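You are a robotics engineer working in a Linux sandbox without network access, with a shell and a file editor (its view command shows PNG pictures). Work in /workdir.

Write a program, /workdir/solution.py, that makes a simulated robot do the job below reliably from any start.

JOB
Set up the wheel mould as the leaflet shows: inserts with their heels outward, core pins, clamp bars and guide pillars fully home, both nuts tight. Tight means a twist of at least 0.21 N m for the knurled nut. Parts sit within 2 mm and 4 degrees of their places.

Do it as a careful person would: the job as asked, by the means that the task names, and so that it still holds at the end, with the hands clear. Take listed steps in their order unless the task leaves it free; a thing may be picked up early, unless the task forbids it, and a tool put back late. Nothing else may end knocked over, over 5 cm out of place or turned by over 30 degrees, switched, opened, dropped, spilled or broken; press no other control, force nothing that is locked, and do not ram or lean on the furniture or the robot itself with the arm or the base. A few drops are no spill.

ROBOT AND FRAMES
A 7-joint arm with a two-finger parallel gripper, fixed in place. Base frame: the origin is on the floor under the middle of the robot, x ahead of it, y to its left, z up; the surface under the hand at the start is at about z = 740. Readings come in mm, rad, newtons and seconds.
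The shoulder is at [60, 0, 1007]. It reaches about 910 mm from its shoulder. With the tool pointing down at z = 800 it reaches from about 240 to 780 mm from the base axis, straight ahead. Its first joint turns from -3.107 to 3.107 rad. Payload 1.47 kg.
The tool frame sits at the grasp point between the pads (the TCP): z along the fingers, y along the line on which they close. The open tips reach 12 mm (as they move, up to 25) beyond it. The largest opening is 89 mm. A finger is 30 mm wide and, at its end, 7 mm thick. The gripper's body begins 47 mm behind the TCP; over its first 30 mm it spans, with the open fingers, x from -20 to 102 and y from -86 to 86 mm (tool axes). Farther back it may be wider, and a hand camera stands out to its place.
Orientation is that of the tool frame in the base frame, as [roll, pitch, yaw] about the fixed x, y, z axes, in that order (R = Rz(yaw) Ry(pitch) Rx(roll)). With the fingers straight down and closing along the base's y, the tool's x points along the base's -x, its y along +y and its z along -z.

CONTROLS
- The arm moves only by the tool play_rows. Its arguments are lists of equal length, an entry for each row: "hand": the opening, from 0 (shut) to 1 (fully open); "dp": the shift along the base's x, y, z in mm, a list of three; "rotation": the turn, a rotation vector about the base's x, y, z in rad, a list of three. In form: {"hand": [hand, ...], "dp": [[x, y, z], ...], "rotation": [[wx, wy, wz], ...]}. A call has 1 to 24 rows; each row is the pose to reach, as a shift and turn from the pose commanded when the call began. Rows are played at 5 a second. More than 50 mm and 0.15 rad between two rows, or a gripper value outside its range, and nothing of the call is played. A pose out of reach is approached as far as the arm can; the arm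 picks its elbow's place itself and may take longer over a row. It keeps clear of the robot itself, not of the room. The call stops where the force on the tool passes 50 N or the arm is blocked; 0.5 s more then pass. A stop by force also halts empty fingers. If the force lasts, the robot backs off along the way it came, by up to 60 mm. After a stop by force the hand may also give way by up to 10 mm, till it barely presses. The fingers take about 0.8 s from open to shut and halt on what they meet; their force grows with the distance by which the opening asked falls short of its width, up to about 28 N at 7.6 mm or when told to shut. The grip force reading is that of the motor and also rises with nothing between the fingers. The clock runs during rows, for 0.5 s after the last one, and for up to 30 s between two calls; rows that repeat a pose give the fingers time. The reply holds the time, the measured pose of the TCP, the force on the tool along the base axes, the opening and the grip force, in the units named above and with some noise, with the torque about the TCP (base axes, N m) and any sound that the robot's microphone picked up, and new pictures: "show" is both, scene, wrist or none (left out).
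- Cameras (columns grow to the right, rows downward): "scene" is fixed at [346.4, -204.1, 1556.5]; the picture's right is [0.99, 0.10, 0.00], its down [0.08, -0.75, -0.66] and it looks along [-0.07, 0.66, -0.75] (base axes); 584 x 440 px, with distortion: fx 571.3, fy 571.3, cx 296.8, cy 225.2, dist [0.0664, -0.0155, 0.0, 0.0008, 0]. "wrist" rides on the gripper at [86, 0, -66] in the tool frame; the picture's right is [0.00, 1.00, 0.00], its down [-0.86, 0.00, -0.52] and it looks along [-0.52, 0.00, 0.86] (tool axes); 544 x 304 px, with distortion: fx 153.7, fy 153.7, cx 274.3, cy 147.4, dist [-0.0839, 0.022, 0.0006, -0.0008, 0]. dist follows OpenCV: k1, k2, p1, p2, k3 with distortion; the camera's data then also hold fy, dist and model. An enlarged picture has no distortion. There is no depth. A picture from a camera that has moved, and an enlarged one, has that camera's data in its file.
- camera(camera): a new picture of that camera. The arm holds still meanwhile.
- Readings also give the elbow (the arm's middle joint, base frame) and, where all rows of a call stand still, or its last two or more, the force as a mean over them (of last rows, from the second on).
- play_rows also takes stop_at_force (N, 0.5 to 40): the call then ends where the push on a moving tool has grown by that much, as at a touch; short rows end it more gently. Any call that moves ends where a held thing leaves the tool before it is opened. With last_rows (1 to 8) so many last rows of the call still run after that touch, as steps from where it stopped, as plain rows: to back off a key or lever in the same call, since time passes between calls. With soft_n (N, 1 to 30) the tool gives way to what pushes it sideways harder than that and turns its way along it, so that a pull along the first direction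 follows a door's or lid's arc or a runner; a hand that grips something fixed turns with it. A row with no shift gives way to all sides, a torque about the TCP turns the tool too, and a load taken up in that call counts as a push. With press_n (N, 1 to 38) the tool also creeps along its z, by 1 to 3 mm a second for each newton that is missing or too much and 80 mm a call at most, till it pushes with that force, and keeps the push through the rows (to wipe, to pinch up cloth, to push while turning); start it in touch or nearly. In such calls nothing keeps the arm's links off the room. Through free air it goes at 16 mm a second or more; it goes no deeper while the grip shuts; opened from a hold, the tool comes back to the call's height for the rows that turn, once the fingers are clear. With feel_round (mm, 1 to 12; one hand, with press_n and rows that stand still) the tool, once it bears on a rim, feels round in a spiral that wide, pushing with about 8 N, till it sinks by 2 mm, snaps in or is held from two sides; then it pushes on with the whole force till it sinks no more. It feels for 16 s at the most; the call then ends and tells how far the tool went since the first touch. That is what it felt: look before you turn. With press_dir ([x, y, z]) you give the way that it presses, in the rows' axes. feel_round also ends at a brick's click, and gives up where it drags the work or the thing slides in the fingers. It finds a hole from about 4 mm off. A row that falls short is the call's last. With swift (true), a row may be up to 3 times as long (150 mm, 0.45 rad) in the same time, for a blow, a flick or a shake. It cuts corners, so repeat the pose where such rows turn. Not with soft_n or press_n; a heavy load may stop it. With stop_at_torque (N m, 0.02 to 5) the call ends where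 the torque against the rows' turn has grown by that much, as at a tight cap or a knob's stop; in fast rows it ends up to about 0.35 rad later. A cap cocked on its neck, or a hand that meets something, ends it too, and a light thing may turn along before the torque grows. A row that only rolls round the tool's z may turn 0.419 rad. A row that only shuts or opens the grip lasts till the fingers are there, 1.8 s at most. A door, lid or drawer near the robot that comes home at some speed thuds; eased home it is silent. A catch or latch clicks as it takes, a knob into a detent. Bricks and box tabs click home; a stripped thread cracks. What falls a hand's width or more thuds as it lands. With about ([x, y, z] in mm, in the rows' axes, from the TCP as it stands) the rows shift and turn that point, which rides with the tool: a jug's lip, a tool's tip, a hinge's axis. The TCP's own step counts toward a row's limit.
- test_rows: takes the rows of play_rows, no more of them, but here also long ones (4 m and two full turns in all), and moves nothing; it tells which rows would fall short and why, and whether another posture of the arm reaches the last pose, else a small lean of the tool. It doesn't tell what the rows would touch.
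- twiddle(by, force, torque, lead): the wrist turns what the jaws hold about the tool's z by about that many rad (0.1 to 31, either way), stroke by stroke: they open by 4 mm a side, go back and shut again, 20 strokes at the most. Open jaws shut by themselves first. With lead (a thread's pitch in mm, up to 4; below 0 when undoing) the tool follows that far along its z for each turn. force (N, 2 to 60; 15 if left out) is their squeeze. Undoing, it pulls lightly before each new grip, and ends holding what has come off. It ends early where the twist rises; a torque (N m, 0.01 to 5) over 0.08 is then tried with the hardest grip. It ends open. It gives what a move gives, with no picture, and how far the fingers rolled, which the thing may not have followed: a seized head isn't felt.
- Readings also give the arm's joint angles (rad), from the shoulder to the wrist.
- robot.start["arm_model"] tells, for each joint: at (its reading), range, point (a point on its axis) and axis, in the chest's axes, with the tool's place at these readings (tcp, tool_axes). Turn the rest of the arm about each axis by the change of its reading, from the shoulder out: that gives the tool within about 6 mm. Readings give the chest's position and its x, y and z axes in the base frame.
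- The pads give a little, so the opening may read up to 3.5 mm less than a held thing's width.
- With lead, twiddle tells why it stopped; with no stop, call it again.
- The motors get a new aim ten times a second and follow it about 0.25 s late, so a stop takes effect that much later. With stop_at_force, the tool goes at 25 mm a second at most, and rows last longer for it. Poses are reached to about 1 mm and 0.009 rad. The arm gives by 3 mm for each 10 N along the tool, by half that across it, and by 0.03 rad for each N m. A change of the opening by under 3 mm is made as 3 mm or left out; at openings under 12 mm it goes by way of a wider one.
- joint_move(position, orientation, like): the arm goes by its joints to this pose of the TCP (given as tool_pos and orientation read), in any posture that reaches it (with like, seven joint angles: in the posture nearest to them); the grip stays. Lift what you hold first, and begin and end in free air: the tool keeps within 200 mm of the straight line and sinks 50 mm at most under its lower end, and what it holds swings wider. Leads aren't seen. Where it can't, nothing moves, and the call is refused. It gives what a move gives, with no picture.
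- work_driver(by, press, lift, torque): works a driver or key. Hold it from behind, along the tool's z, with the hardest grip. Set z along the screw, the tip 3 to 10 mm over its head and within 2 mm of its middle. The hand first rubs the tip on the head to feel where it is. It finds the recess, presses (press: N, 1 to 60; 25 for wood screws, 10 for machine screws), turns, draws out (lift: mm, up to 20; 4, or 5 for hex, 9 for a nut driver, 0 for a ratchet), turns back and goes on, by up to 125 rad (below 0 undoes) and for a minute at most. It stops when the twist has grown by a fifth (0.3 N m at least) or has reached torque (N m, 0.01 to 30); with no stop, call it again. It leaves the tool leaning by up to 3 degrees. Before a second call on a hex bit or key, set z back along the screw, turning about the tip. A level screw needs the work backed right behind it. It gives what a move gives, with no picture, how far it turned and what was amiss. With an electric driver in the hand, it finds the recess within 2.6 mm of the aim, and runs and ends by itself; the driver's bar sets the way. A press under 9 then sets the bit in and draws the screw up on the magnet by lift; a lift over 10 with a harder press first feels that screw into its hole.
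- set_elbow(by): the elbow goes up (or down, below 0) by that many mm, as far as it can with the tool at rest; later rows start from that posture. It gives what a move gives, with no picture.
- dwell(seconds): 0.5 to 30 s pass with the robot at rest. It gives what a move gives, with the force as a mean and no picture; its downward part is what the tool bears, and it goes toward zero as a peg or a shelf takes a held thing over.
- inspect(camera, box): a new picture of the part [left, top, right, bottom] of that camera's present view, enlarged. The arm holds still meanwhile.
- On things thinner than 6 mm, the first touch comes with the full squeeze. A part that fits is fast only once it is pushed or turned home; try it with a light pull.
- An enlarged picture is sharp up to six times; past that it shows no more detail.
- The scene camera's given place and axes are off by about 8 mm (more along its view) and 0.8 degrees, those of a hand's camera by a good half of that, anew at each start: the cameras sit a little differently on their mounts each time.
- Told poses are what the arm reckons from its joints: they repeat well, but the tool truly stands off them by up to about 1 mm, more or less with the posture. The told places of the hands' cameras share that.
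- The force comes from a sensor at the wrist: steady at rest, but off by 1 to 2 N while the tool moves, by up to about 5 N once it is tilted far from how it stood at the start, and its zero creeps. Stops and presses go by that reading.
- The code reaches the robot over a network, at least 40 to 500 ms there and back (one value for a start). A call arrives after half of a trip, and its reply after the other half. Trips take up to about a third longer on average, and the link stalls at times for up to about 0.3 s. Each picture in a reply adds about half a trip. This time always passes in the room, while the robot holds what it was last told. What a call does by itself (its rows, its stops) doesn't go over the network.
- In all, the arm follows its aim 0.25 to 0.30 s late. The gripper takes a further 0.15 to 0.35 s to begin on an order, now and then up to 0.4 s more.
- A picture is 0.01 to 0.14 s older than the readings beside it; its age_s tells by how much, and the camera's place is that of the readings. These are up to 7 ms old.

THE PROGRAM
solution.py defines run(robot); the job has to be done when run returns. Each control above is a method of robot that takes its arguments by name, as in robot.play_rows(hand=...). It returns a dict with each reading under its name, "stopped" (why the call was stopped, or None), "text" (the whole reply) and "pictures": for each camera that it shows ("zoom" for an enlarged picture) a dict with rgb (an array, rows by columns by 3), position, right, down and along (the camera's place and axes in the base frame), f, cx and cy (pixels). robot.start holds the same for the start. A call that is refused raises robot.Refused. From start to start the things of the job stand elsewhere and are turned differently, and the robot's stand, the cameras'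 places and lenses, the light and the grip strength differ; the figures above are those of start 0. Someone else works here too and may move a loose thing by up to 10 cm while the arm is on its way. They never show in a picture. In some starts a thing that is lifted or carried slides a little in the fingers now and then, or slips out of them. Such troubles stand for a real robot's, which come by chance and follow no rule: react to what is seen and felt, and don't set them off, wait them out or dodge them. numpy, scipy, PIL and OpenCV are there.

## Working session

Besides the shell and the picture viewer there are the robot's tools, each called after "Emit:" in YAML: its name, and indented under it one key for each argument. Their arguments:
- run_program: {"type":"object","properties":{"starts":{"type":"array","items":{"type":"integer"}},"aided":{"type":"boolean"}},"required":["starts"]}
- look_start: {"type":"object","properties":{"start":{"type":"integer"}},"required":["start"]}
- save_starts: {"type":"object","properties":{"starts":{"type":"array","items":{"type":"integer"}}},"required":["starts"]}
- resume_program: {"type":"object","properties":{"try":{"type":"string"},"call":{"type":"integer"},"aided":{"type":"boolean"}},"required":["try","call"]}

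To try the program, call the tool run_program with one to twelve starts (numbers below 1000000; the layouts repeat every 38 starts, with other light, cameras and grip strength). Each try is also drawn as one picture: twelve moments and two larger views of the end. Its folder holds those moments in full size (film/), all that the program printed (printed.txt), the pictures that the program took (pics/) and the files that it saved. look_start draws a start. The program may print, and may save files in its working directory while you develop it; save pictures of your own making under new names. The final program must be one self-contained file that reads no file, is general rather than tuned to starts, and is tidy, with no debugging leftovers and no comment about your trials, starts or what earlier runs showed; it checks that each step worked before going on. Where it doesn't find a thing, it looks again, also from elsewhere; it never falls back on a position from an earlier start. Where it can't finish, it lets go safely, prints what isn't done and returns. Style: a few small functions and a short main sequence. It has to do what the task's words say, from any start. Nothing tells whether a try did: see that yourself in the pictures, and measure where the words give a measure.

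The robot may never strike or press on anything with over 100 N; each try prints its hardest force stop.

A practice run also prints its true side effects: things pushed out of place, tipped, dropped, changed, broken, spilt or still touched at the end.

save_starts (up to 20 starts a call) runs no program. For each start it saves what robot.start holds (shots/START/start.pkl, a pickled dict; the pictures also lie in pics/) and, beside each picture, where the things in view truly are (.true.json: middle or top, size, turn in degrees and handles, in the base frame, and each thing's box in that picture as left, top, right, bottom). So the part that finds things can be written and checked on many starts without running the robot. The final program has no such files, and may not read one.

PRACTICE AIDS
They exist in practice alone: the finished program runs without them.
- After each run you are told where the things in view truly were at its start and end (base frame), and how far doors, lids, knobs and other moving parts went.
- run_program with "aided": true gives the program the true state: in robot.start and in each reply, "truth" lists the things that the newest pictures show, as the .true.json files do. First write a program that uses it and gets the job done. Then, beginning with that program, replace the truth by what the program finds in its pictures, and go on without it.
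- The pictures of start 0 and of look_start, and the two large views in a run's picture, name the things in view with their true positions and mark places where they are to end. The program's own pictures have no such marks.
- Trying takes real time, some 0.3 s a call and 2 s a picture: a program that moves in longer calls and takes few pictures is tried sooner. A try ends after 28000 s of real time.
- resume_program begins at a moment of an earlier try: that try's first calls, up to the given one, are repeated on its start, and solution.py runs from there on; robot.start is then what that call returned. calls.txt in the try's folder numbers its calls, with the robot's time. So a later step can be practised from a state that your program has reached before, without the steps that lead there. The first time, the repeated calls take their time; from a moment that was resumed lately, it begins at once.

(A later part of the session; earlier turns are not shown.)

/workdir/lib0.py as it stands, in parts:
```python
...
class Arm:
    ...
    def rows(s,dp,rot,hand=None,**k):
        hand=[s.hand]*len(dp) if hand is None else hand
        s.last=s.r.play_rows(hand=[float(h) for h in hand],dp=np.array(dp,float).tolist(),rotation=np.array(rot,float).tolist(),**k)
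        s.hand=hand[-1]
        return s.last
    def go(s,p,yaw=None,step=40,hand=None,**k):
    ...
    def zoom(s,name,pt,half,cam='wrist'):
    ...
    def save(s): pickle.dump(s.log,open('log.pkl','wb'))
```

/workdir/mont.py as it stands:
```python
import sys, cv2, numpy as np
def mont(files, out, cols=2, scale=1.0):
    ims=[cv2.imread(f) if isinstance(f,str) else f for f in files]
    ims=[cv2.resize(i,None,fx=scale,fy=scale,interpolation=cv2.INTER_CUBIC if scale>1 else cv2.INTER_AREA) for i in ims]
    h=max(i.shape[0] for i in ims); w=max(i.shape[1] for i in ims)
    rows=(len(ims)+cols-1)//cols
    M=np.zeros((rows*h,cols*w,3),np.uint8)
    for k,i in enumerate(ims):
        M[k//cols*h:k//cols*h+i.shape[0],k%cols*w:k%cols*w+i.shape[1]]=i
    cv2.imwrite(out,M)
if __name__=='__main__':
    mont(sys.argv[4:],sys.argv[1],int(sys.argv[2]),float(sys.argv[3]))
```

Emit:
run_program:
  starts: [0]
  aided: true

```text
start 0: the program ran to its end; ended at 45 s after 43 calls; force stops 0; side effects: none; picture: runs/003_start0/film.png
truly, at the start (base frame, mm): cavity insert middle [216.0, 623.0, 753.0], turned -172.0 degrees; core pin middle [397.0, 193.0, 755.0], turned 119.0 degrees; cavity insert middle [179.0, 508.0, 753.0], turned 107.0 degrees; core pin middle [368.0, 271.0, 755.0], turned -170.0 degrees; cavity insert middle [135.0, 669.0, 753.0], turned -144.0 degrees; core pin middle [462.0, 200.0, 755.0], turned -81.0 degrees; cavity insert middle [59.0, 424.0, 753.0], turned 33.0 degrees; core pin middle [322.0, 164.0, 755.0], turned -140.0 degrees; clamp bar middle [125.0, 385.0, 746.0], turned 141.0 degrees; guide pillar middle [117.0, 471.0, 775.0], turned -82.0 degrees; clamp bar middle [231.0, 280.0, 746.0], turned 133.0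 degrees; guide pillar middle [13.0, 466.0, 775.0], turned -10.0 degrees; knurled nut middle [283.0, 213.0, 747.0], turned 117.0 degrees; knurled nut middle [583.0, 284.0, 747.0], turned 136.0 degrees; mould bolster middle [323.0, 423.0, 767.0], turned -45.0 degrees; red tape gun middle [-125.0, 702.0, 769.0], turned -25.0 degrees
truly, at the end (base frame, mm): cavity insert middle [216.0, 623.0, 753.0], turned -172.0 degrees; core pin middle [397.0, 193.0, 755.0], turned 119.0 degrees; cavity insert middle [179.0, 508.0, 753.0], turned 107.0 degrees; core pin middle [368.0, 271.0, 755.0], turned -170.0 degrees; core pin middle [462.0, 200.0, 755.0], turned -81.0 degrees; cavity insert middle [59.0, 424.0, 753.0], turned 33.0 degrees; core pin middle [322.0, 164.0, 755.0], turned -140.0 degrees; clamp bar middle [125.0, 385.0, 746.0], turned 141.0 degrees; guide pillar middle [117.0, 471.0, 775.0], turned -82.0 degrees; clamp bar middle [231.0, 280.0, 746.0], turned 133.0 degrees; knurled nut middle [283.0, 213.0, 747.0], turned 117.0 degrees; knurled nut middle [583.0, 284.0, 747.0], turned 136.0 degrees; mould bolster middle [323.0, 423.0, 767.0], turned -45.0 degrees; core pin holder middle [491.0, 301.0, 750.0], turned -45.0 degrees; mould leaflet middle [545.0, 587.0, 873.0], turned -59.0 degrees
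9.0 mm and 0.0 rad; no clear posture reaches the last pose from here)', 'would fall short': 'row 2 (row 2: the arm is stretched; short by 599.0 mm and 0.0 rad; no clear posture reaches the last pose from here)', 'truth': [{'name': 'cavity insert', 'centre': [216.0, 623.0, 753.0], 'size': [42.0, 36.0, 26.0], 'yaw': -172.0, 'tilt': 0, 'foot_top_z': [740.0, 766.0]}, {'name': 'core pin', 'centre': [397.0, 193.0, 755.0], 'size': [14.0, 14.0, 30.0], 'yaw': 119.0, 'tilt': 0, 'foot_top_z': [740.0, 770.0]}, {'name': 'cavity insert', 'centre': [179.0, 508.0, 753.0], 'size': [42.0, 36.0, 26.0], 'yaw': 107.0, 'tilt': 0, 'foot_top_z': [740.0, 766.0]}, {'name': 'core pin', 'centre': [368.0, 271.0, 755.0], 'size': [14.0, 14.0, 30.0], 'yaw': -170.0, 'tilt': 0, 'foot_top_z': [740.0, 770.0]}, {'name': 'cavity insert', 'centre': [135.0, 669.0, 753.0], 'size': [42.0, 36.0, 26.0], 'yaw': -144.0, 'tilt': 0, 'foot_top_z': [740.0, 766.0]}, {'name': 'core pin', 'centre': [462.0, 200.0, 755.0], 'size': [14.0, 14.0, 30.0], 'yaw': -81.0, 'tilt': 0, 'foot_top_z': [740.0, 770.0]}, {'name': 'cavity insert', 'centre': [59.0, 424.0, 753.0], 'size': [42.0, 36.0, 26.0], 'yaw': 33.0, 'tilt': 0, 'foot_top_z': [740.0, 766.0]}, {'name': 'core pin', 'centre': [322.0, 164.0, 755.0], 'size': [14.0, 14.0, 30.0], 'yaw': -140.0, 'tilt': 0, 'foot_top_z': [740.0, 770.0]}, {'name': 'clamp bar', 'centre': [125.0, 385.0, 746.0], 'size': [26.0, 100.0, 12.0], 'yaw': 141.0, 'tilt': 0, 'foot_top_z': [740.0, 752.0]}, {'name': 'guide pillar', 'centre': [117.0, 471.0, 775.0], 'size': [16.0, 16.0, 70.0], 'yaw': -82.0, 'tilt': 0, 'foot_top_z': [740.0, 810.0]}, {'name': 'clamp bar', 'centre': [231.0, 280.0, 746.0], 'size': [26.0, 100.0, 12.0], 'yaw': 133.0, 'tilt': 0, 'foot_top_z': [740.0, 752.0]}, {'name': 'guide pillar', 'centre':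 [13.0, 466.0, 775.0], 'size': [16.0, 16.0, 70.0], 'yaw': -10.0, 'tilt': 0, 'foot_top_z': [740.0, 810.0]}, {'name': 'knurled nut', 'centre': [283.0, 213.0, 747.0], 'size': [28.0, 27.0, 14.0], 'yaw': 117.0, 'tilt': 0, 'foot_top_z': [740.0, 754.0]}, {'name': 'knurled nut', 'centre': [583.0, 284.0, 747.0], 'size': [28.0, 27.0, 14.0], 'yaw': 136.0, 'tilt': 0, 'foot_top_z': [740.0, 754.0]}, {'name': 'mould bolster', 'centre': [323.0, 423.0, 767.0], 'size': [200.0, 139.0, 54.0], 'yaw': -45.0, 'tilt': 0, 'foot_top_z': [740.0, 794.0]}, {'name': 'core pin holder', 'centre': [491.0, 301.0, 750.0], 'size': [72.0, 72.0, 20.0], 'yaw': -45.0, 'tilt': 0, 'foot_top_z': [740.0, 760.0]}], 'pictures': {}}
```

```bash
cd /workdir; R=runs/003_start0; cut -c1-400 $R/printed.txt; cat $R/calls.txt | cut -c1-150 | head -20; python3 - <<'E'
import pickle,cv2
from mont import mont
L=pickle.load(open('runs/003_start0/log.pkl','rb'))
mont([l['pic']['rgb'][...,::-1] for l in L[:12]],'v/a.png',2,1.2)
mont([l['pic']['rgb'][...,::-1] for l in L[16:] if l['name']=='grip']+[l['pic']['rgb'][...,::-1] for l in L[16:] if l['name']=='gripw'][1:],'v/b.png',3,1)
for l in L[:4]: print({k:v for k,v in l['pic'].items() if k!='rgb'},l['pic']['rgb'].shape,l['p'],l['o'])
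E
```

```text
time: 9.1
tool_pos: [322.5, 423.3, 1000.1]
orientation: [3.14, -0.001, -2.056]
contact_force: [0.0, 0.3, -0.2]
torque: [-0.05, 0.0, 0.0]
opening: 88.8
finger_force: 0.2
joint angles: [1.176, 0.077, -0.168, 1.855, 0.014, 1.211, 3.061]
elbow: [97.1, 64.8, 1294.8]
joints allow a turn about the tool's z of: [0.0, -6.109]
chest position: [-0.1, -0.1, 1007.1]
chest axes: [[1.0, 0.0, 0.0], [0.0, 1.0, 0.0], [0.0, 0.0, 1.0]]
taken ['stopped', 'text', 'taken', 'truth', 'pictures']
[323.2 423.2 899.8] [-3.135, 0.002, -2.054] [1.159, 0.168, -0.147, 2.04, 0.021, 0.934, 3.054]
[323.  422.9 840.1] [-3.141, 0.0, -2.054] [1.145, 0.264, -0.134, 2.103, 0.051, 0.777, 3.033]
[323.  422.7 900. ] [3.14, 0.003, -0.782] [1.009, 0.166, 0.005, 2.039, 0.003, 0.939, 1.794]
[323.2 423.2 840.5] [-3.142, -0.004, -0.794] [1.009, 0.262, 0.009, 2.1, -0.007, 0.78, 1.815]
[323.3 422.9 899.3] [-3.14, -0.004, 0.791] [0.831, 0.168, 0.19, 2.044, -0.038, 0.929, 0.251]
[322.3 423.3 840.6] [-3.14, 0.007, 0.787] [0.913, 0.265, 0.106, 2.094, -0.035, 0.789, 0.255]
[323.3 423.1 899.3] [3.136, 0.002, 2.36] [0.73, 0.173, 0.298, 2.042, -0.066, 0.93, -1.295]
[323.1 422.8 840.3] [-3.138, -0.004, 2.347] [0.733, 0.274, 0.291, 2.1, -0.105, 0.785, -1.26]
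1 88.8 0.0
0.6 52.8 0.0
0.4 36.0 0.1
0.2 18.0 0.0
0 0.0 22.3
{'stopped': None, 'text': 'would fall short: row 2 (row 2: the arm is stretched; short by 599.0 mm and 0.0 rad; no clear posture reaches the last pose from here)', 'would fall short': 'row 2 (row 2: the arm is stretched; short by 599.0 mm and 0.0 rad; no clear posture reaches the last pose from here)', 'truth': [{'name': 'cavity insert', 'centre': [216.0, 623.0, 753.0], 'size': [42.0, 36.0, 26.0],
1 5.1 s play_rows
2 9.1 s play_rows
3 9.4 s camera
4 11.0 s play_rows
5 11.2 s camera
6 11.6 s inspect
7 13.0 s play_rows
8 13.2 s camera
9 13.7 s inspect
10 16.6 s play_rows
11 16.9 s camera
12 17.3 s inspect
13 18.6 s play_rows
14 18.9 s camera
15 19.3 s inspect
16 22.6 s play_rows
17 22.9 s camera
18 23.3 s inspect
19 24.7 s play_rows
20 24.9 s camera
{'position': array([281.9, 346.7, 967.3]), 'right': array([-0.8852,  0.465 , -0.0062]), 'down': array([0.3945, 0.7582, 0.5192]), 'along': array([ 0.2462,  0.4571, -0.8547]), 'f': 153.7, 'cx': 274.3, 'cy': 147.4, 'fy': 153.7, 'dist': array([-0.0839,  0.022 ,  0.0006, -0.0008,  0.    ]), 'model': 'radial', 'age_s': 0.021} (304, 544, 3) [323.2 423.2 899.8] [-3.135, 0.002, -2.054]
{'position': array([281.8, 346.7, 967.4]), 'right': array([-0.8853,  0.465 , -0.0062]), 'down': array([0.3945, 0.7581, 0.5194]), 'along': array([ 0.2463,  0.4573, -0.8546]), 'f': 342.5, 'cx': 270.6, 'cy': 207.7, 'age_s': 0.021} (307, 544, 3) [323.2 423.2 899.8] [-3.135, 0.002, -2.054]
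{'position': array([282.5, 345.9, 907.3]), 'right': array([-8.854e-01,  4.649e-01,  7.000e-04]), 'down': array([0.398 , 0.7572, 0.518 ]), 'along': array([ 0.2402,  0.4589, -0.8554]), 'f': 153.7, 'cx': 274.3, 'cy': 147.4, 'fy': 153.7, 'dist': array([-0.0839,  0.022 ,  0.0006, -0.0008,  0.    ]), 'model': 'radial', 'age_s': 0.03} (304, 544, 3) [323.  422.9 840.1] [-3.141, 0.0, -2.054]
{'position': array([282.5, 345.8, 907.4]), 'right': array([-8.855e-01,  4.648e-01,  6.000e-04]), 'down': array([0.3978, 0.7571, 0.5182]), 'along': array([ 0.2403,  0.459 , -0.8553]), 'f': 400.2, 'cx': 272.1, 'cy': 152.0, 'age_s': 0.04} (307, 544, 3) [323.  422.9 840.1] [-3.141, 0.0, -2.054]
```

View /workdir/v/a.png

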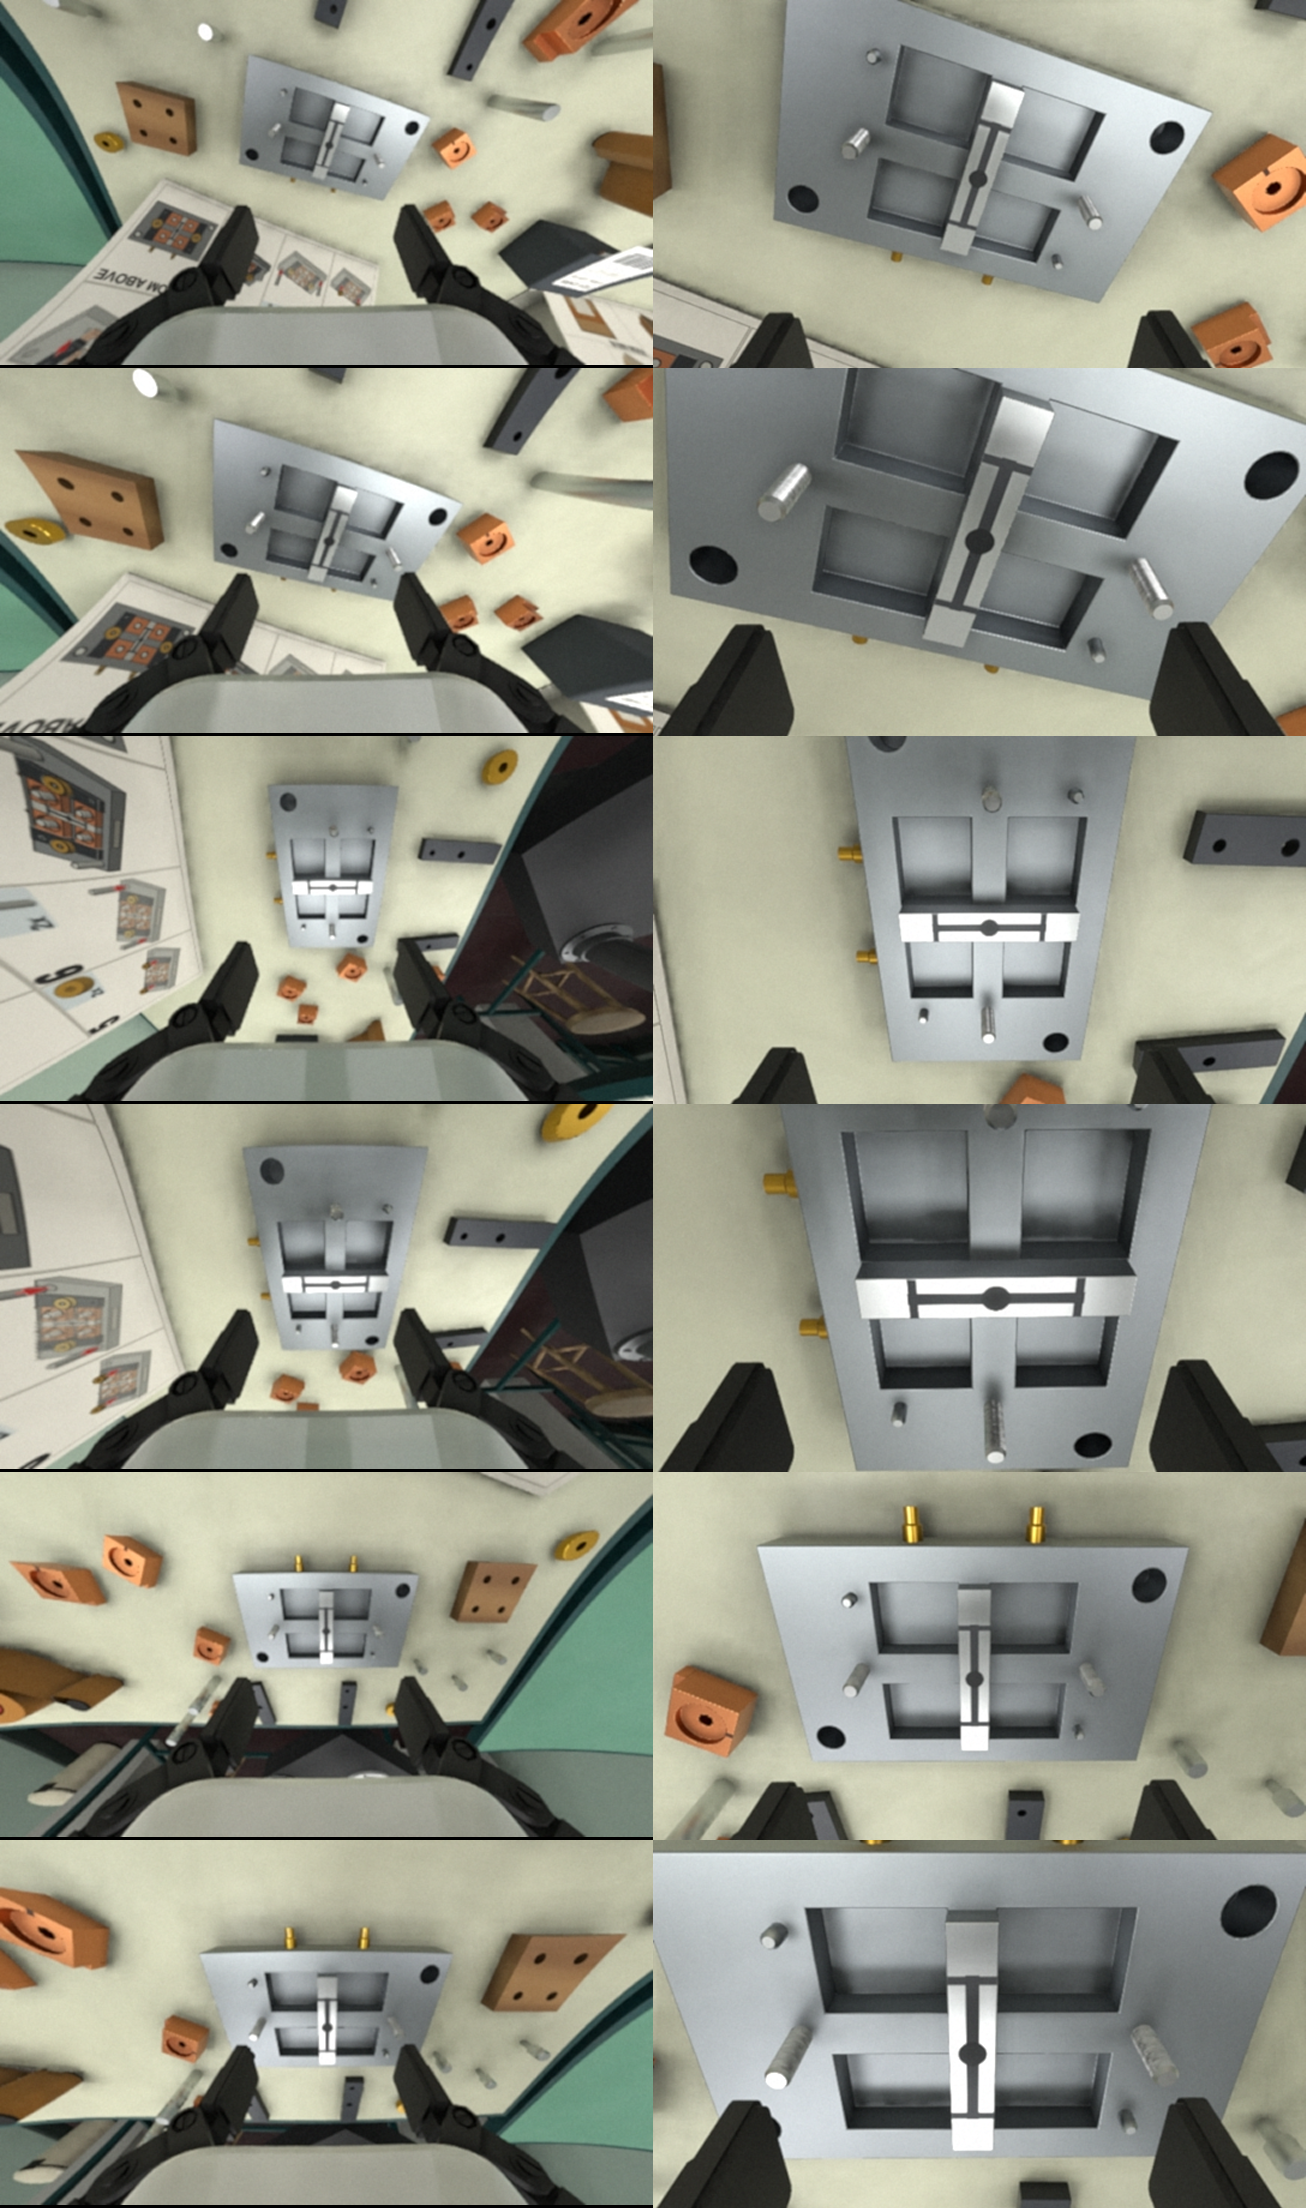

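View /workdir/v/b.png

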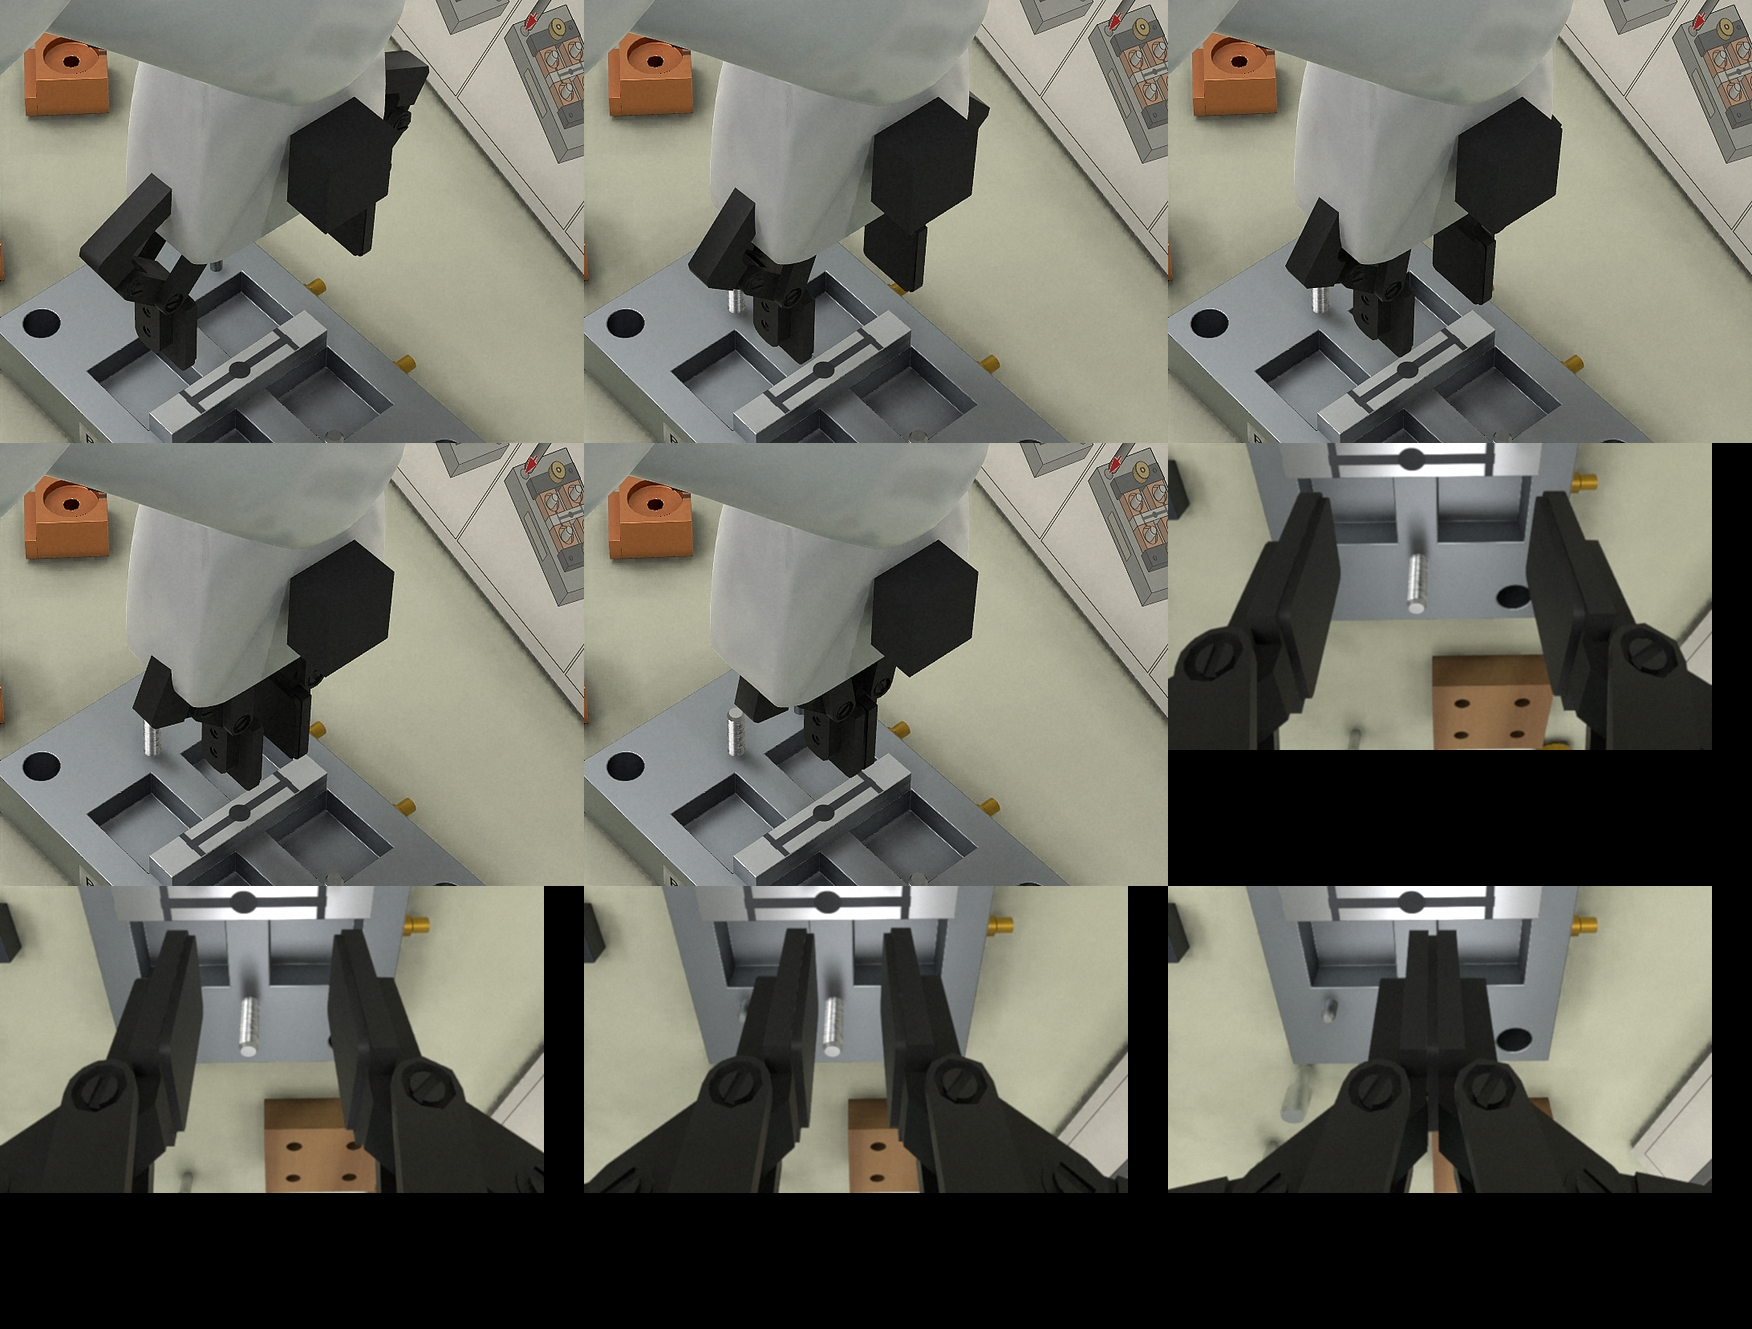

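```bash
cd /workdir; cat > vis0.py <<'E'
import numpy as np, cv2
from scipy.spatial.transform import Rotation as Rot
from scipy.optimize import least_squares
def proj(pic,P,cal=np.zeros(6),off=0):
    A=np.array([pic['right'],pic['down'],pic['along']])
    q=((P-pic['position'])@A.T-cal[:3])@Rot.from_rotvec(cal[3:6]).as_matrix()
    u=q[...,:2]/q[...,2:]
    if 'dist' in pic:
        k=pic['dist']; r2=(u**2).sum(-1,keepdims=True); x,y=u[...,:1],u[...,1:]
        u=u*(1+k[0]*r2+k[1]*r2**2)+np.concatenate([2*k[2]*x*y+k[3]*(r2+2*x*x),k[2]*(r2+2*y*y)+2*k[3]*x*y],-1)
    return u*pic['f']+[pic['cx']+off,pic['cy']+off]
def ortho(pic,c,yaw,z,hx,hy,res,cal=np.zeros(6),off=0):
    X,Y=np.meshgrid(np.arange(-hx,hx,res),-np.arange(-hy,hy,res))
    P=np.stack([c[0]+X*np.cos(yaw)-Y*np.sin(yaw),c[1]+X*np.sin(yaw)+Y*np.cos(yaw),X*0+z],-1)
    u=proj(pic,P,cal,off).astype(np.float32)
    return cv2.remap(pic['rgb'],u[...,0],u[...,1],cv2.INTER_CUBIC)
def grid(im,hx,hy,res,step=10):
    im=im.copy()
    for x in range(-int(hx//step)*step,int(hx),step):
        cv2.line(im,(int((x+hx)/res),0),(int((x+hx)/res),8 if x%50 else 20),(255,0,0),1)
    for y in range(-int(hy//step)*step,int(hy),step):
        cv2.line(im,(0,int((hy-y)/res)),(8 if y%50 else 20,int((hy-y)/res)),(255,0,0),1)
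    return im
E
python3 - <<'E'
import pickle,cv2
from vis0 import *
from mont import mont
L=pickle.load(open('runs/003_start0/log.pkl','rb'))
ims=[grid(ortho(L[i]['pic'],(319.8,419.8),-np.pi/4,765,125,87.5,1/3),125,87.5,1/3)[...,::-1] for i in (1,5,9,13)]
mont(ims,'v/a.png',2,1)
E
```

```text
(no output)
```

View /workdir/v/a.png

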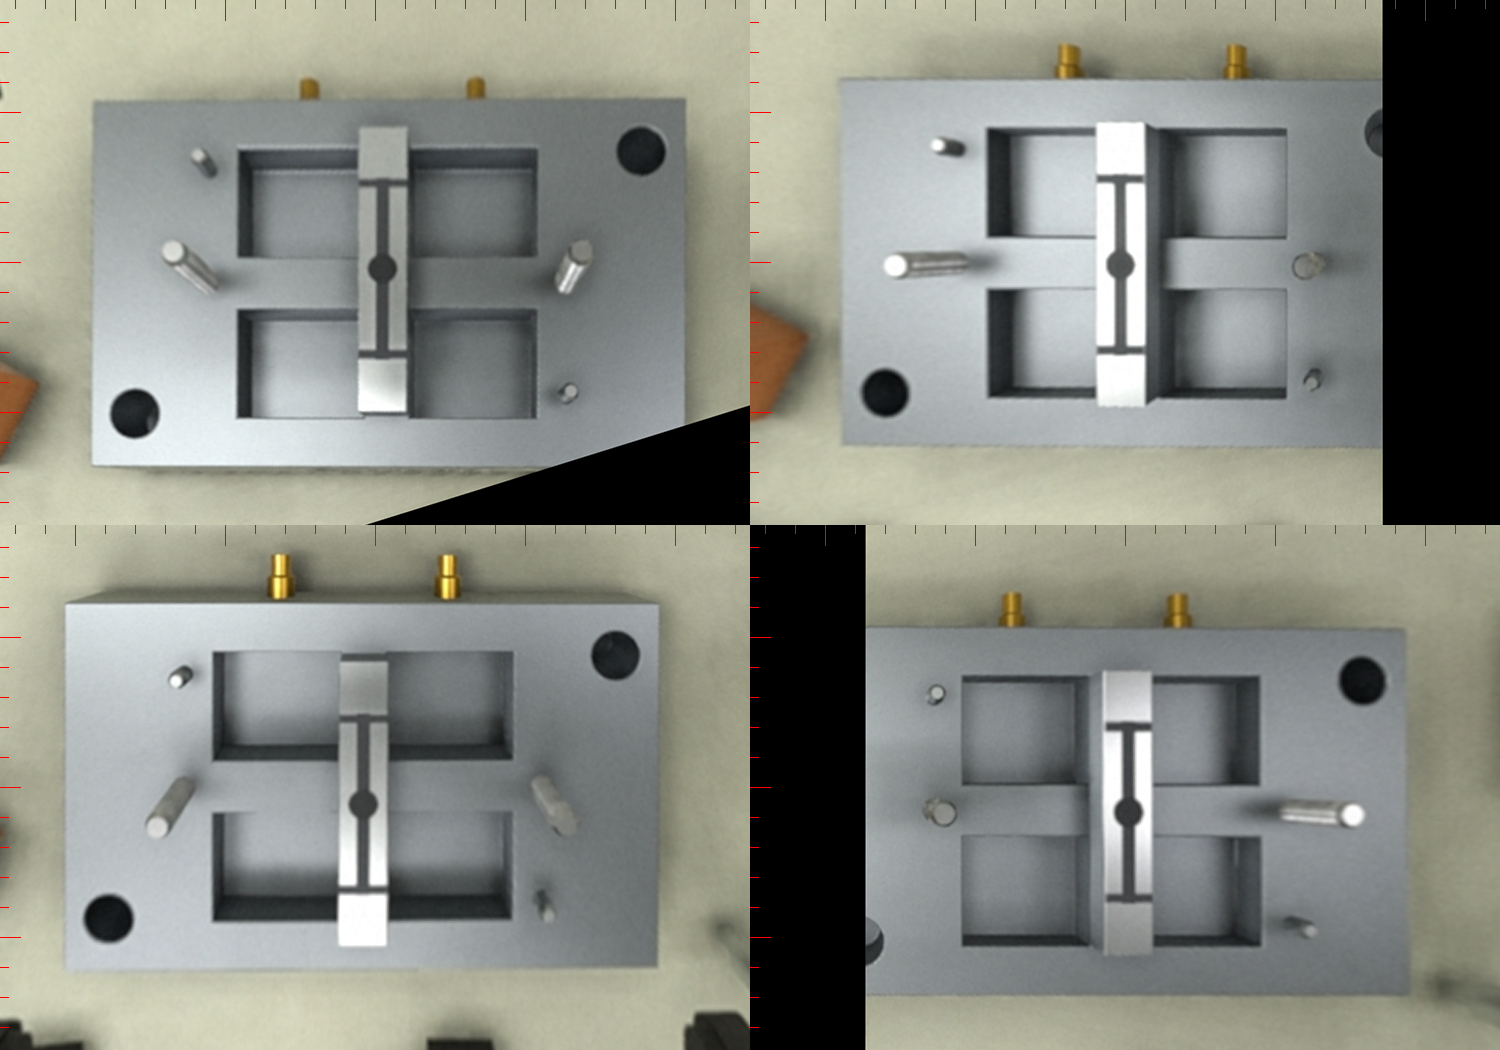

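```bash
cd /workdir; cat >> vis0.py <<'E'
def seg(a,b,n=12,trim=0.06):
    a,b=np.array(a,float),np.array(b,float); t=np.linspace(trim,1-trim,n)[:,None]
    return np.hstack([a+(b-a)*t,np.tile((b-a)/np.linalg.norm(b-a),(n,1))])
def ring(x,y,z,r,n=20):
    t=np.arange(n)*2*np.pi/n
    return np.stack([x+r*np.cos(t),y+r*np.sin(t),z+0*t,-np.sin(t),np.cos(t),0*t],1)
def rect(x0,x1,y0,y1,z,n=12):
    c=[(x0,y0,z),(x1,y0,z),(x1,y1,z),(x0,y1,z)]
    return np.vstack([seg(c[i],c[(i+1)%4],n) for i in range(4)])
def search(pic,u,n,r):
    if 'f32' not in pic: pic['f32']=cv2.GaussianBlur(np.sqrt(pic['rgb'].astype(np.float32)/255+.02),(0,0),0.7)
    s=np.arange(-r-1,r+1.01,0.5); t=np.stack([-n[:,1],n[:,0]],1)
    prof=0
    for k in (-1.5,0,1.5):
        m=(u[:,None]+t[:,None]*k+n[:,None]*s[None,:,None]).astype(np.float32)
        prof=prof+cv2.remap(pic['f32'],m[...,0],m[...,1],cv2.INTER_LINEAR,borderMode=cv2.BORDER_REPLICATE)/3
    g=np.linalg.norm(prof[:,2:]-prof[:,:-2],axis=2); s=s[1:-1]
    peak=(g[:,1:-1]>=g[:,2:])&(g[:,1:-1]>=g[:,:-2])
    sc=np.minimum(g[:,1:-1],0.12)*peak*np.exp(-(s[1:-1]/r)**2)
    i=sc.argmax(1)+1; k=np.arange(len(u))
    a,b,c=g[k,i-1],g[k,i],g[k,i+1]
    d=s[i]+0.25*(a-c)/np.minimum(a-2*b+c,-1e-9)
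    H,W=pic['rgb'].shape[:2]
    ok=(b>0.018)&(sc.max(1)>0)&(u[:,0]>3)&(u[:,0]<W-4)&(u[:,1]>3)&(u[:,1]<H-4)
    return d,ok
def fit(pics,world,x0,radii,sig=None):
    "world(x,i)->(edges Nx6, cal, off)"
    x=np.array(x0,float)
    for r in radii:
        obs=[]
        for i,p in enumerate(pics):
            E,cal,off=world(x,i); u=proj(p,E[:,:3],cal,off); t=proj(p,E[:,:3]+.1*E[:,3:],cal,off)-u
            t/=np.linalg.norm(t,axis=1,keepdims=True); n=np.stack([t[:,1],-t[:,0]],1)
            d,ok=search(p,u,n,r); obs.append((ok,u[ok]+n[ok]*d[ok,None],n[ok]))
        def res(x):
            o=[]
            for i,(p,(ok,q,n)) in enumerate(zip(pics,obs)):
                E,cal,off=world(x,i); o.append(((proj(p,E[ok,:3],cal,off)-q)*n).sum(1))
            if sig is not None: o.append((x-x0)/sig*0.3)
            return np.concatenate(o)
        s=least_squares(res,x,loss='cauchy',f_scale=max(.4,r/6),x_scale='jac',max_nfev=15); x=s.x
    print('n',len(s.fun),'med',np.median(abs(s.fun)))
    return x
def draw(pic,E,cal,off=0,k=2):
    im=cv2.resize(pic['rgb'][...,::-1],None,fx=k,fy=k,interpolation=cv2.INTER_CUBIC)
    for u in proj(pic,E[:,:3],cal,off):
        if abs(u).max()<5000: cv2.circle(im,tuple(np.round(((u+.5)*k-.5)*8).astype(int).tolist()),8,(0,0,255),-1,cv2.LINE_AA,3)
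    return im
def place(E,x,y,z,yaw):
    R=Rot.from_rotvec([0,0,yaw]).as_matrix()
    return np.hstack([E[:,:3]@R.T+[x,y,z],E[:,3:]@R.T])
E
cat > m1.py <<'E'
import pickle,cv2
from vis0 import *
from mont import mont
L=pickle.load(open('runs/003_start0/log.pkl','rb'))
pics=[L[i]['pic'] for i in range(1,16,2)]
D=dict(x=317.7,y=417.7,yaw=-np.pi/4,hx=100,hy=62,z=765,px=50.6,py0=8.7,py1=45.3,bx=85.5,by=44.5,br=8.2,off=0,c0=0,c1=0,c2=0,c3=0,c4=0,c5=0,rz=777,rx=7.5,ry=45,sz=794,sx=61,sr=3.2,dx=61,dy=38,dz=775,dr=1.9,cr=4.5)
def model(d,full):
    E=[rect(-d['hx'],d['hx'],-d['hy'],d['hy'],d['z'],24)]
    for s in (1,-1):
        E.append(ring(s*d['bx'],s*d['by'],d['z'],d['br']))
        for t in (1,-1):
            c=[(s*14,t*d['py0'],d['z']),(s*d['px'],t*d['py0'],d['z']),(s*d['px'],t*d['py1'],d['z']),(s*14,t*d['py1'],d['z'])]
            E+=[seg(c[i],c[i+1],8) for i in range(3)]
        if full:
            E+=[ring(s*d['sx'],0,d['sz'],d['sr'],12),ring(s*d['dx'],-s*d['dy'],d['dz'],d['dr'],10)]
    if full: E+=[rect(-d['rx'],d['rx'],-d['ry'],d['ry'],d['rz'],10),ring(0,0,d['rz'],d['cr'])]
    return np.vstack(E)
def run(keys,radii,full):
    def world(x,i):
        d={**D,**dict(zip(keys,x))}
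        return place(model(d,full),d['x'],d['y'],0,d['yaw']),np.array([d['c%d'%k] for k in range(6)]),d['off']
    x=fit(pics,world,[D[k] for k in keys],radii); D.update(zip(keys,x)); print({k:round(float(D[k]),4) for k in keys})
    return world,x
C=['x','y','yaw']+['c%d'%k for k in range(6)]
run(C,[20,14,10,6],False)
G=['hx','hy','px','py0','py1','bx','by','br','off']
run(C+G,[6,4,3,2],False)
w,x=run(C+G+['rz','rx','ry','sz','sx','sr','dx','dy','dz','dr','cr'],[6,4,3,2,2],True)
mont([draw(pics[i],*w(x,i),k=1.5) for i in (1,3,5,6)],'v/a.png',2,1)
pickle.dump(D,open('D0.pkl','wb'))
E
time python3 m1.py
```

```text
n 1531 med 0.4510300708463922
{'x': 317.8242, 'y': 416.4277, 'yaw': -0.6118, 'c0': -13.6525, 'c1': 3.8306, 'c2': 0.0896, 'c3': -0.0039, 'c4': 0.1017, 'c5': -0.1453}
n 1512 med 0.3763784444968996
{'x': 317.6506, 'y': 416.6795, 'yaw': -0.6479, 'c0': -10.4554, 'c1': 3.8033, 'c2': 0.9186, 'c3': 0.0007, 'c4': 0.079, 'c5': -0.1142, 'hx': 99.5752, 'hy': 61.3872, 'px': 50.3954, 'py0': 8.3803, 'py1': 45.4171, 'bx': 84.8863, 'by': 43.9214, 'br': 8.0261, 'off': -1.2708}
n 2288 med 0.3596691424344466
{'x': 317.6484, 'y': 416.6876, 'yaw': -0.6544, 'c0': -10.016, 'c1': 3.797, 'c2': 0.5633, 'c3': 0.0006, 'c4': 0.0762, 'c5': -0.1084, 'hx': 99.7549, 'hy': 61.5069, 'px': 50.498, 'py0': 8.3832, 'py1': 45.4965, 'bx': 85.0317, 'by': 43.9696, 'br': 8.0435, 'off': -1.1768, 'rz': 777.626, 'rx': 7.6683, 'ry': 44.7769, 'sz': 791.5883, 'sx': 59.8537, 'sr': 2.9055, 'dx': 59.8784, 'dy': 37.9444, 'dz': 774.3724, 'dr': 1.6863, 'cr': 4.5251}
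real	0m6.663s
user	0m12.256s
sys	0m0.068s
```

View /workdir/v/a.png

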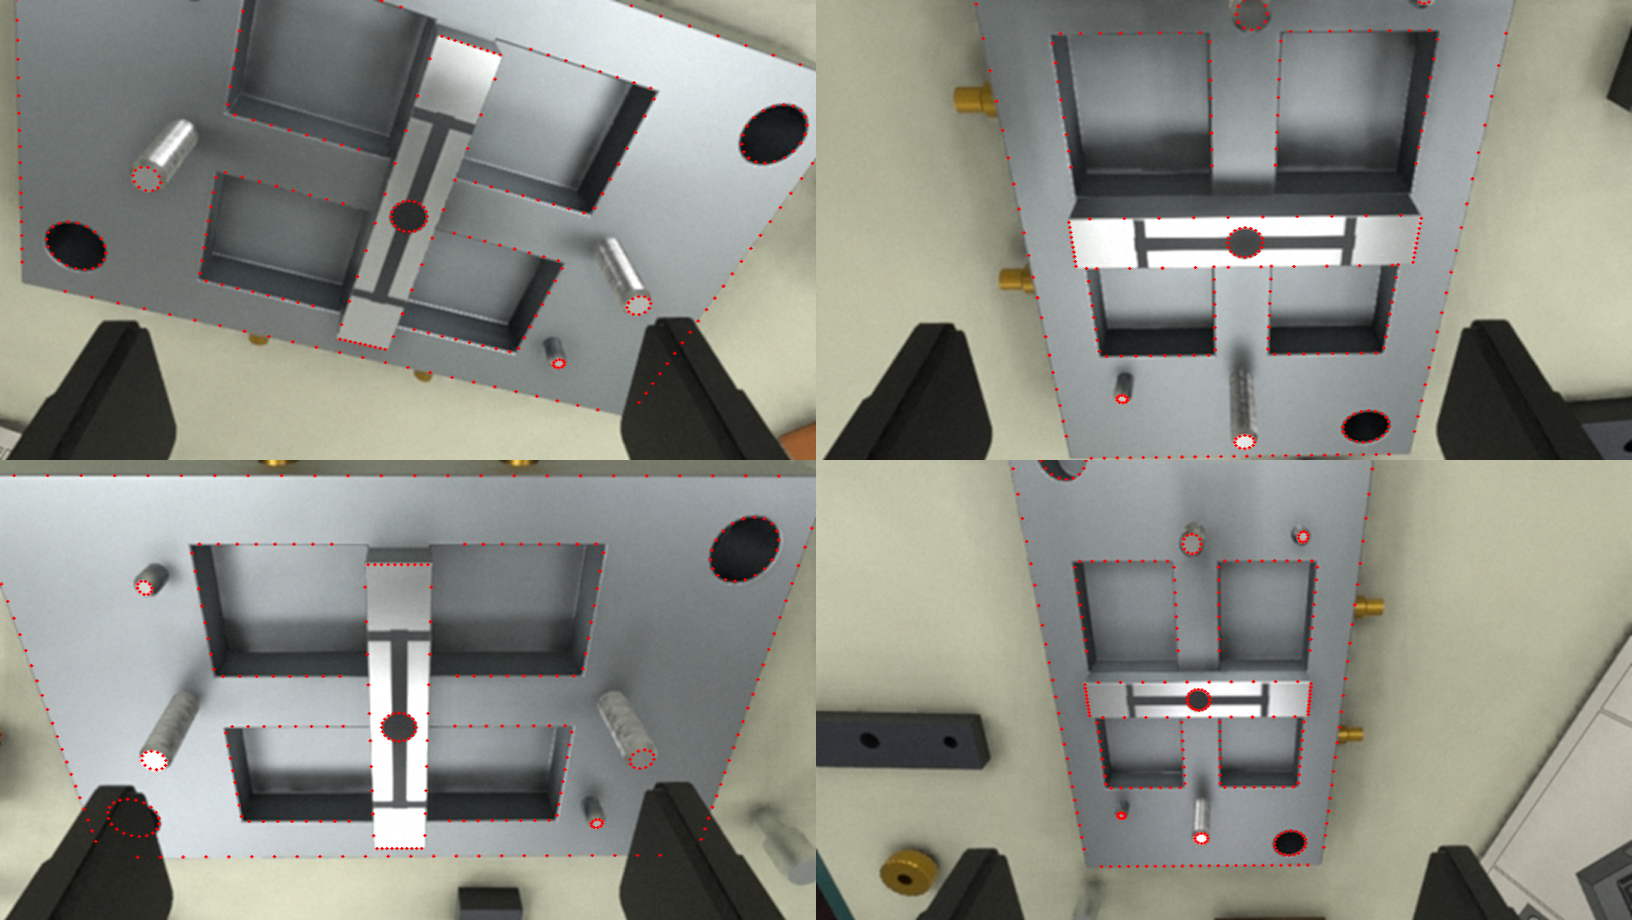

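```bash
cd /workdir; cp lib0.py solution.py; cat >> solution.py <<'E'
def run(robot):
    a=Arm(robot)
    T=robot.start['truth']
    b=[x for x in T if x['name']=='mould bolster'][0]
    by=np.radians(b['yaw']); ex=np.array([np.cos(by),np.sin(by),0]); ey=np.array([-np.sin(by),np.cos(by),0])
    c=np.array(b['centre'])-7.5*ey; c[2]=768
    def view(name,t,side,h,yaw,half,back=40):
        x=np.array([np.cos(yaw),np.sin(yaw),0]); y=np.array([-x[1],x[0],0])
        p=t-x*back+y*side; p[2]=h
        a.go(p,yaw); a.rows([[0,0,0]]*2,[[0,0,0]]*2)
        a.zoom(name,t,half)
    a.go([c[0],c[1],1000],by+np.pi)
    for dy in (np.pi,np.pi/2,0):
        for side,h,back in ((-70,880,40),(70,880,40),(0,940,0),(0,860,20)):
            view('bol',c,side,h,by+dy,95,back)
    for n,k,half in (('cavity insert',1,28),('core pin',1,22),('clamp bar',1,50),('guide pillar',0,40),('knurled nut',0,20)):
        x=[x for x in T if x['name']==n][k]
        for dy in (0,np.pi/2,np.pi):
            view(n,np.array(x['centre']),0,880,by+dy,half,-10)
    a.go(c+[0,0,130],by+np.pi/2)
    p=c+ex*82-ey*20
    for h in (0,0.2,0.42):
        a.go(p+[0,0,40],by+np.pi/2,hand=h)
        a.rows([[0,0,0]]*4,[[0,0,0]]*4)
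        if h==0.42: a.go(c+ex*87-ey*10+[0,0,40],by)
        r=a.go(a.p+[0,0,-25],None,step=2,stop_at_force=4)
        print(h,r['text'])
        r=a.rows([[0,0,0]]*3,[[0,0,0]]*3); print(r['tool_pos'],r['contact_force'])
        a.go(a.p+[0,0,30])
    a.save()
E
```

```text
(no output)
```

Emit:
run_program:
  starts: [0]
  aided: true

```text
start 0: the program ran to its end; ended at 160 s after 103 calls; force stops 0; side effects: none; picture: runs/004_start0/film.png
truly, at the start (base frame, mm): cavity insert middle [216.0, 623.0, 753.0], turned -172.0 degrees; core pin middle [397.0, 193.0, 755.0], turned 119.0 degrees; cavity insert middle [179.0, 508.0, 753.0], turned 107.0 degrees; core pin middle [368.0, 271.0, 755.0], turned -170.0 degrees; cavity insert middle [135.0, 669.0, 753.0], turned -144.0 degrees; core pin middle [462.0, 200.0, 755.0], turned -81.0 degrees; cavity insert middle [59.0, 424.0, 753.0], turned 33.0 degrees; core pin middle [322.0, 164.0, 755.0], turned -140.0 degrees; clamp bar middle [125.0, 385.0, 746.0], turned 141.0 degrees; guide pillar middle [117.0, 471.0, 775.0], turned -82.0 degrees; clamp bar middle [231.0, 280.0, 746.0], turned 133.0 degrees; guide pillar middle [13.0, 466.0, 775.0], turned -10.0 degrees; knurled nut middle [283.0, 213.0, 747.0], turned 117.0 degrees; knurled nut middle [583.0, 284.0, 747.0], turned 136.0 degrees; mould bolster middle [323.0, 423.0, 767.0], turned -45.0 degrees; red tape gun middle [-125.0, 702.0, 769.0], turned -25.0 degrees
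truly, at the end (base frame, mm): cavity insert middle [216.0, 623.0, 753.0], turned -172.0 degrees; core pin middle [397.0, 193.0, 755.0], turned 119.0 degrees; cavity insert middle [179.0, 508.0, 753.0], turned 107.0 degrees; core pin middle [368.0, 271.0, 755.0], turned -170.0 degrees; core pin middle [462.0, 200.0, 755.0], turned -81.0 degrees; cavity insert middle [59.0, 424.0, 753.0], turned 33.0 degrees; core pin middle [322.0, 164.0, 755.0], turned -140.0 degrees; clamp bar middle [125.0, 385.0, 746.0], turned 141.0 degrees; guide pillar middle [117.0, 471.0, 775.0], turned -82.0 degrees; clamp bar middle [231.0, 280.0, 746.0], turned 133.0 degrees; knurled nut middle [283.0, 213.0, 747.0], turned 117.0 degrees; knurled nut middle [583.0, 284.0, 747.0], turned 136.0 degrees; mould bolster middle [340.0, 423.0, 767.0], turned -40.0 degrees; core pin holder middle [491.0, 301.0, 750.0], turned -45.0 degrees; mould leaflet middle [545.0, 587.0, 873.0], turned -59.0 degrees
stopped stopped in row 11: the force on the tool changed by as much as was asked; the commanded pose now lies on the row's line, as far along as the tool got
0 time: 137.9
tool_pos: [361.6, 345.1, 792.1]
orientation: [-3.136, 0.0, 0.785]
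contact_force: [0.2, 0.0, 0.6]
torque: [-0.06, 0.06, -0.01]
opening: 0.0
finger_force: 22.6
joint angles: [0.833, 0.255, 0.017, 2.286, 0.0, 0.602, 0.065]
elbow: [143.1, 93.0, 1277.1]
joints allow a turn about the tool's z of: [3.142, -3.84]
chest position: [-0.1, -0.1, 1007.1]
chest axes: [[1.0, 0.0, 0.0], [0.0, 1.0, 0.0], [0.0, 0.0, 1.0]]
stopped in row 11: the force on the tool changed by as much as was asked; the commanded pose now lies on the row's line, as far along as the tool got
[361.7, 345.1, 792.1] [0.2, 0.1, 0.2]
stopped stopped in row 10: the force on the tool changed by as much as was asked; the commanded pose now lies on the row's line, as far along as the tool got
0.2 time: 146.4
tool_pos: [361.4, 345.8, 793.5]
orientation: [3.135, 0.0, 0.785]
contact_force: [0.2, -0.6, 0.8]
torque: [0.01, 0.08, 0.01]
opening: 18.0
finger_force: 0.0
joint angles: [0.834, 0.253, 0.021, 2.285, -0.021, 0.606, 0.087]
elbow: [142.0, 93.1, 1277.9]
joints allow a turn about the tool's z of: [3.142, -3.84]
chest position: [-0.1, -0.1, 1007.1]
chest axes: [[1.0, 0.0, 0.0], [0.0, 1.0, 0.0], [0.0, 0.0, 1.0]]
stopped in row 10: the force on the tool changed by as much as was asked; the commanded pose now lies on the row's line, as far along as the tool got
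[361.5, 345.9, 793.5] [0.1, 0.2, 0.3]
stopped stopped in row 6: the force on the tool changed by as much as was asked; the commanded pose now lies on the row's line, as far along as the tool got
0.42 time: 157.4
tool_pos: [371.5, 347.8, 800.1]
orientation: [3.138, -0.005, -0.783]
contact_force: [-1.1, -2.2, -0.1]
torque: [-0.1, 0.08, 0.02]
opening: 36.5
finger_force: 0.0
joint angles: [0.988, 0.262, -0.145, 2.246, 0.056, 0.641, 1.587]
elbow: [135.9, 101.0, 1276.9]
joints allow a turn about the tool's z of: [1.571, -5.411]
chest position: [-0.1, -0.2, 1007.1]
chest axes: [[1.0, 0.0, 0.0], [0.0, 1.0, 0.0001], [0.0, -0.0001, 1.0]]
stopped in row 6: the force on the tool changed by as much as was asked; the commanded pose now lies on the row's line, as far along as the tool got
[371.5, 347.8, 800.2] [-1.3, -2.3, -0.5]
```

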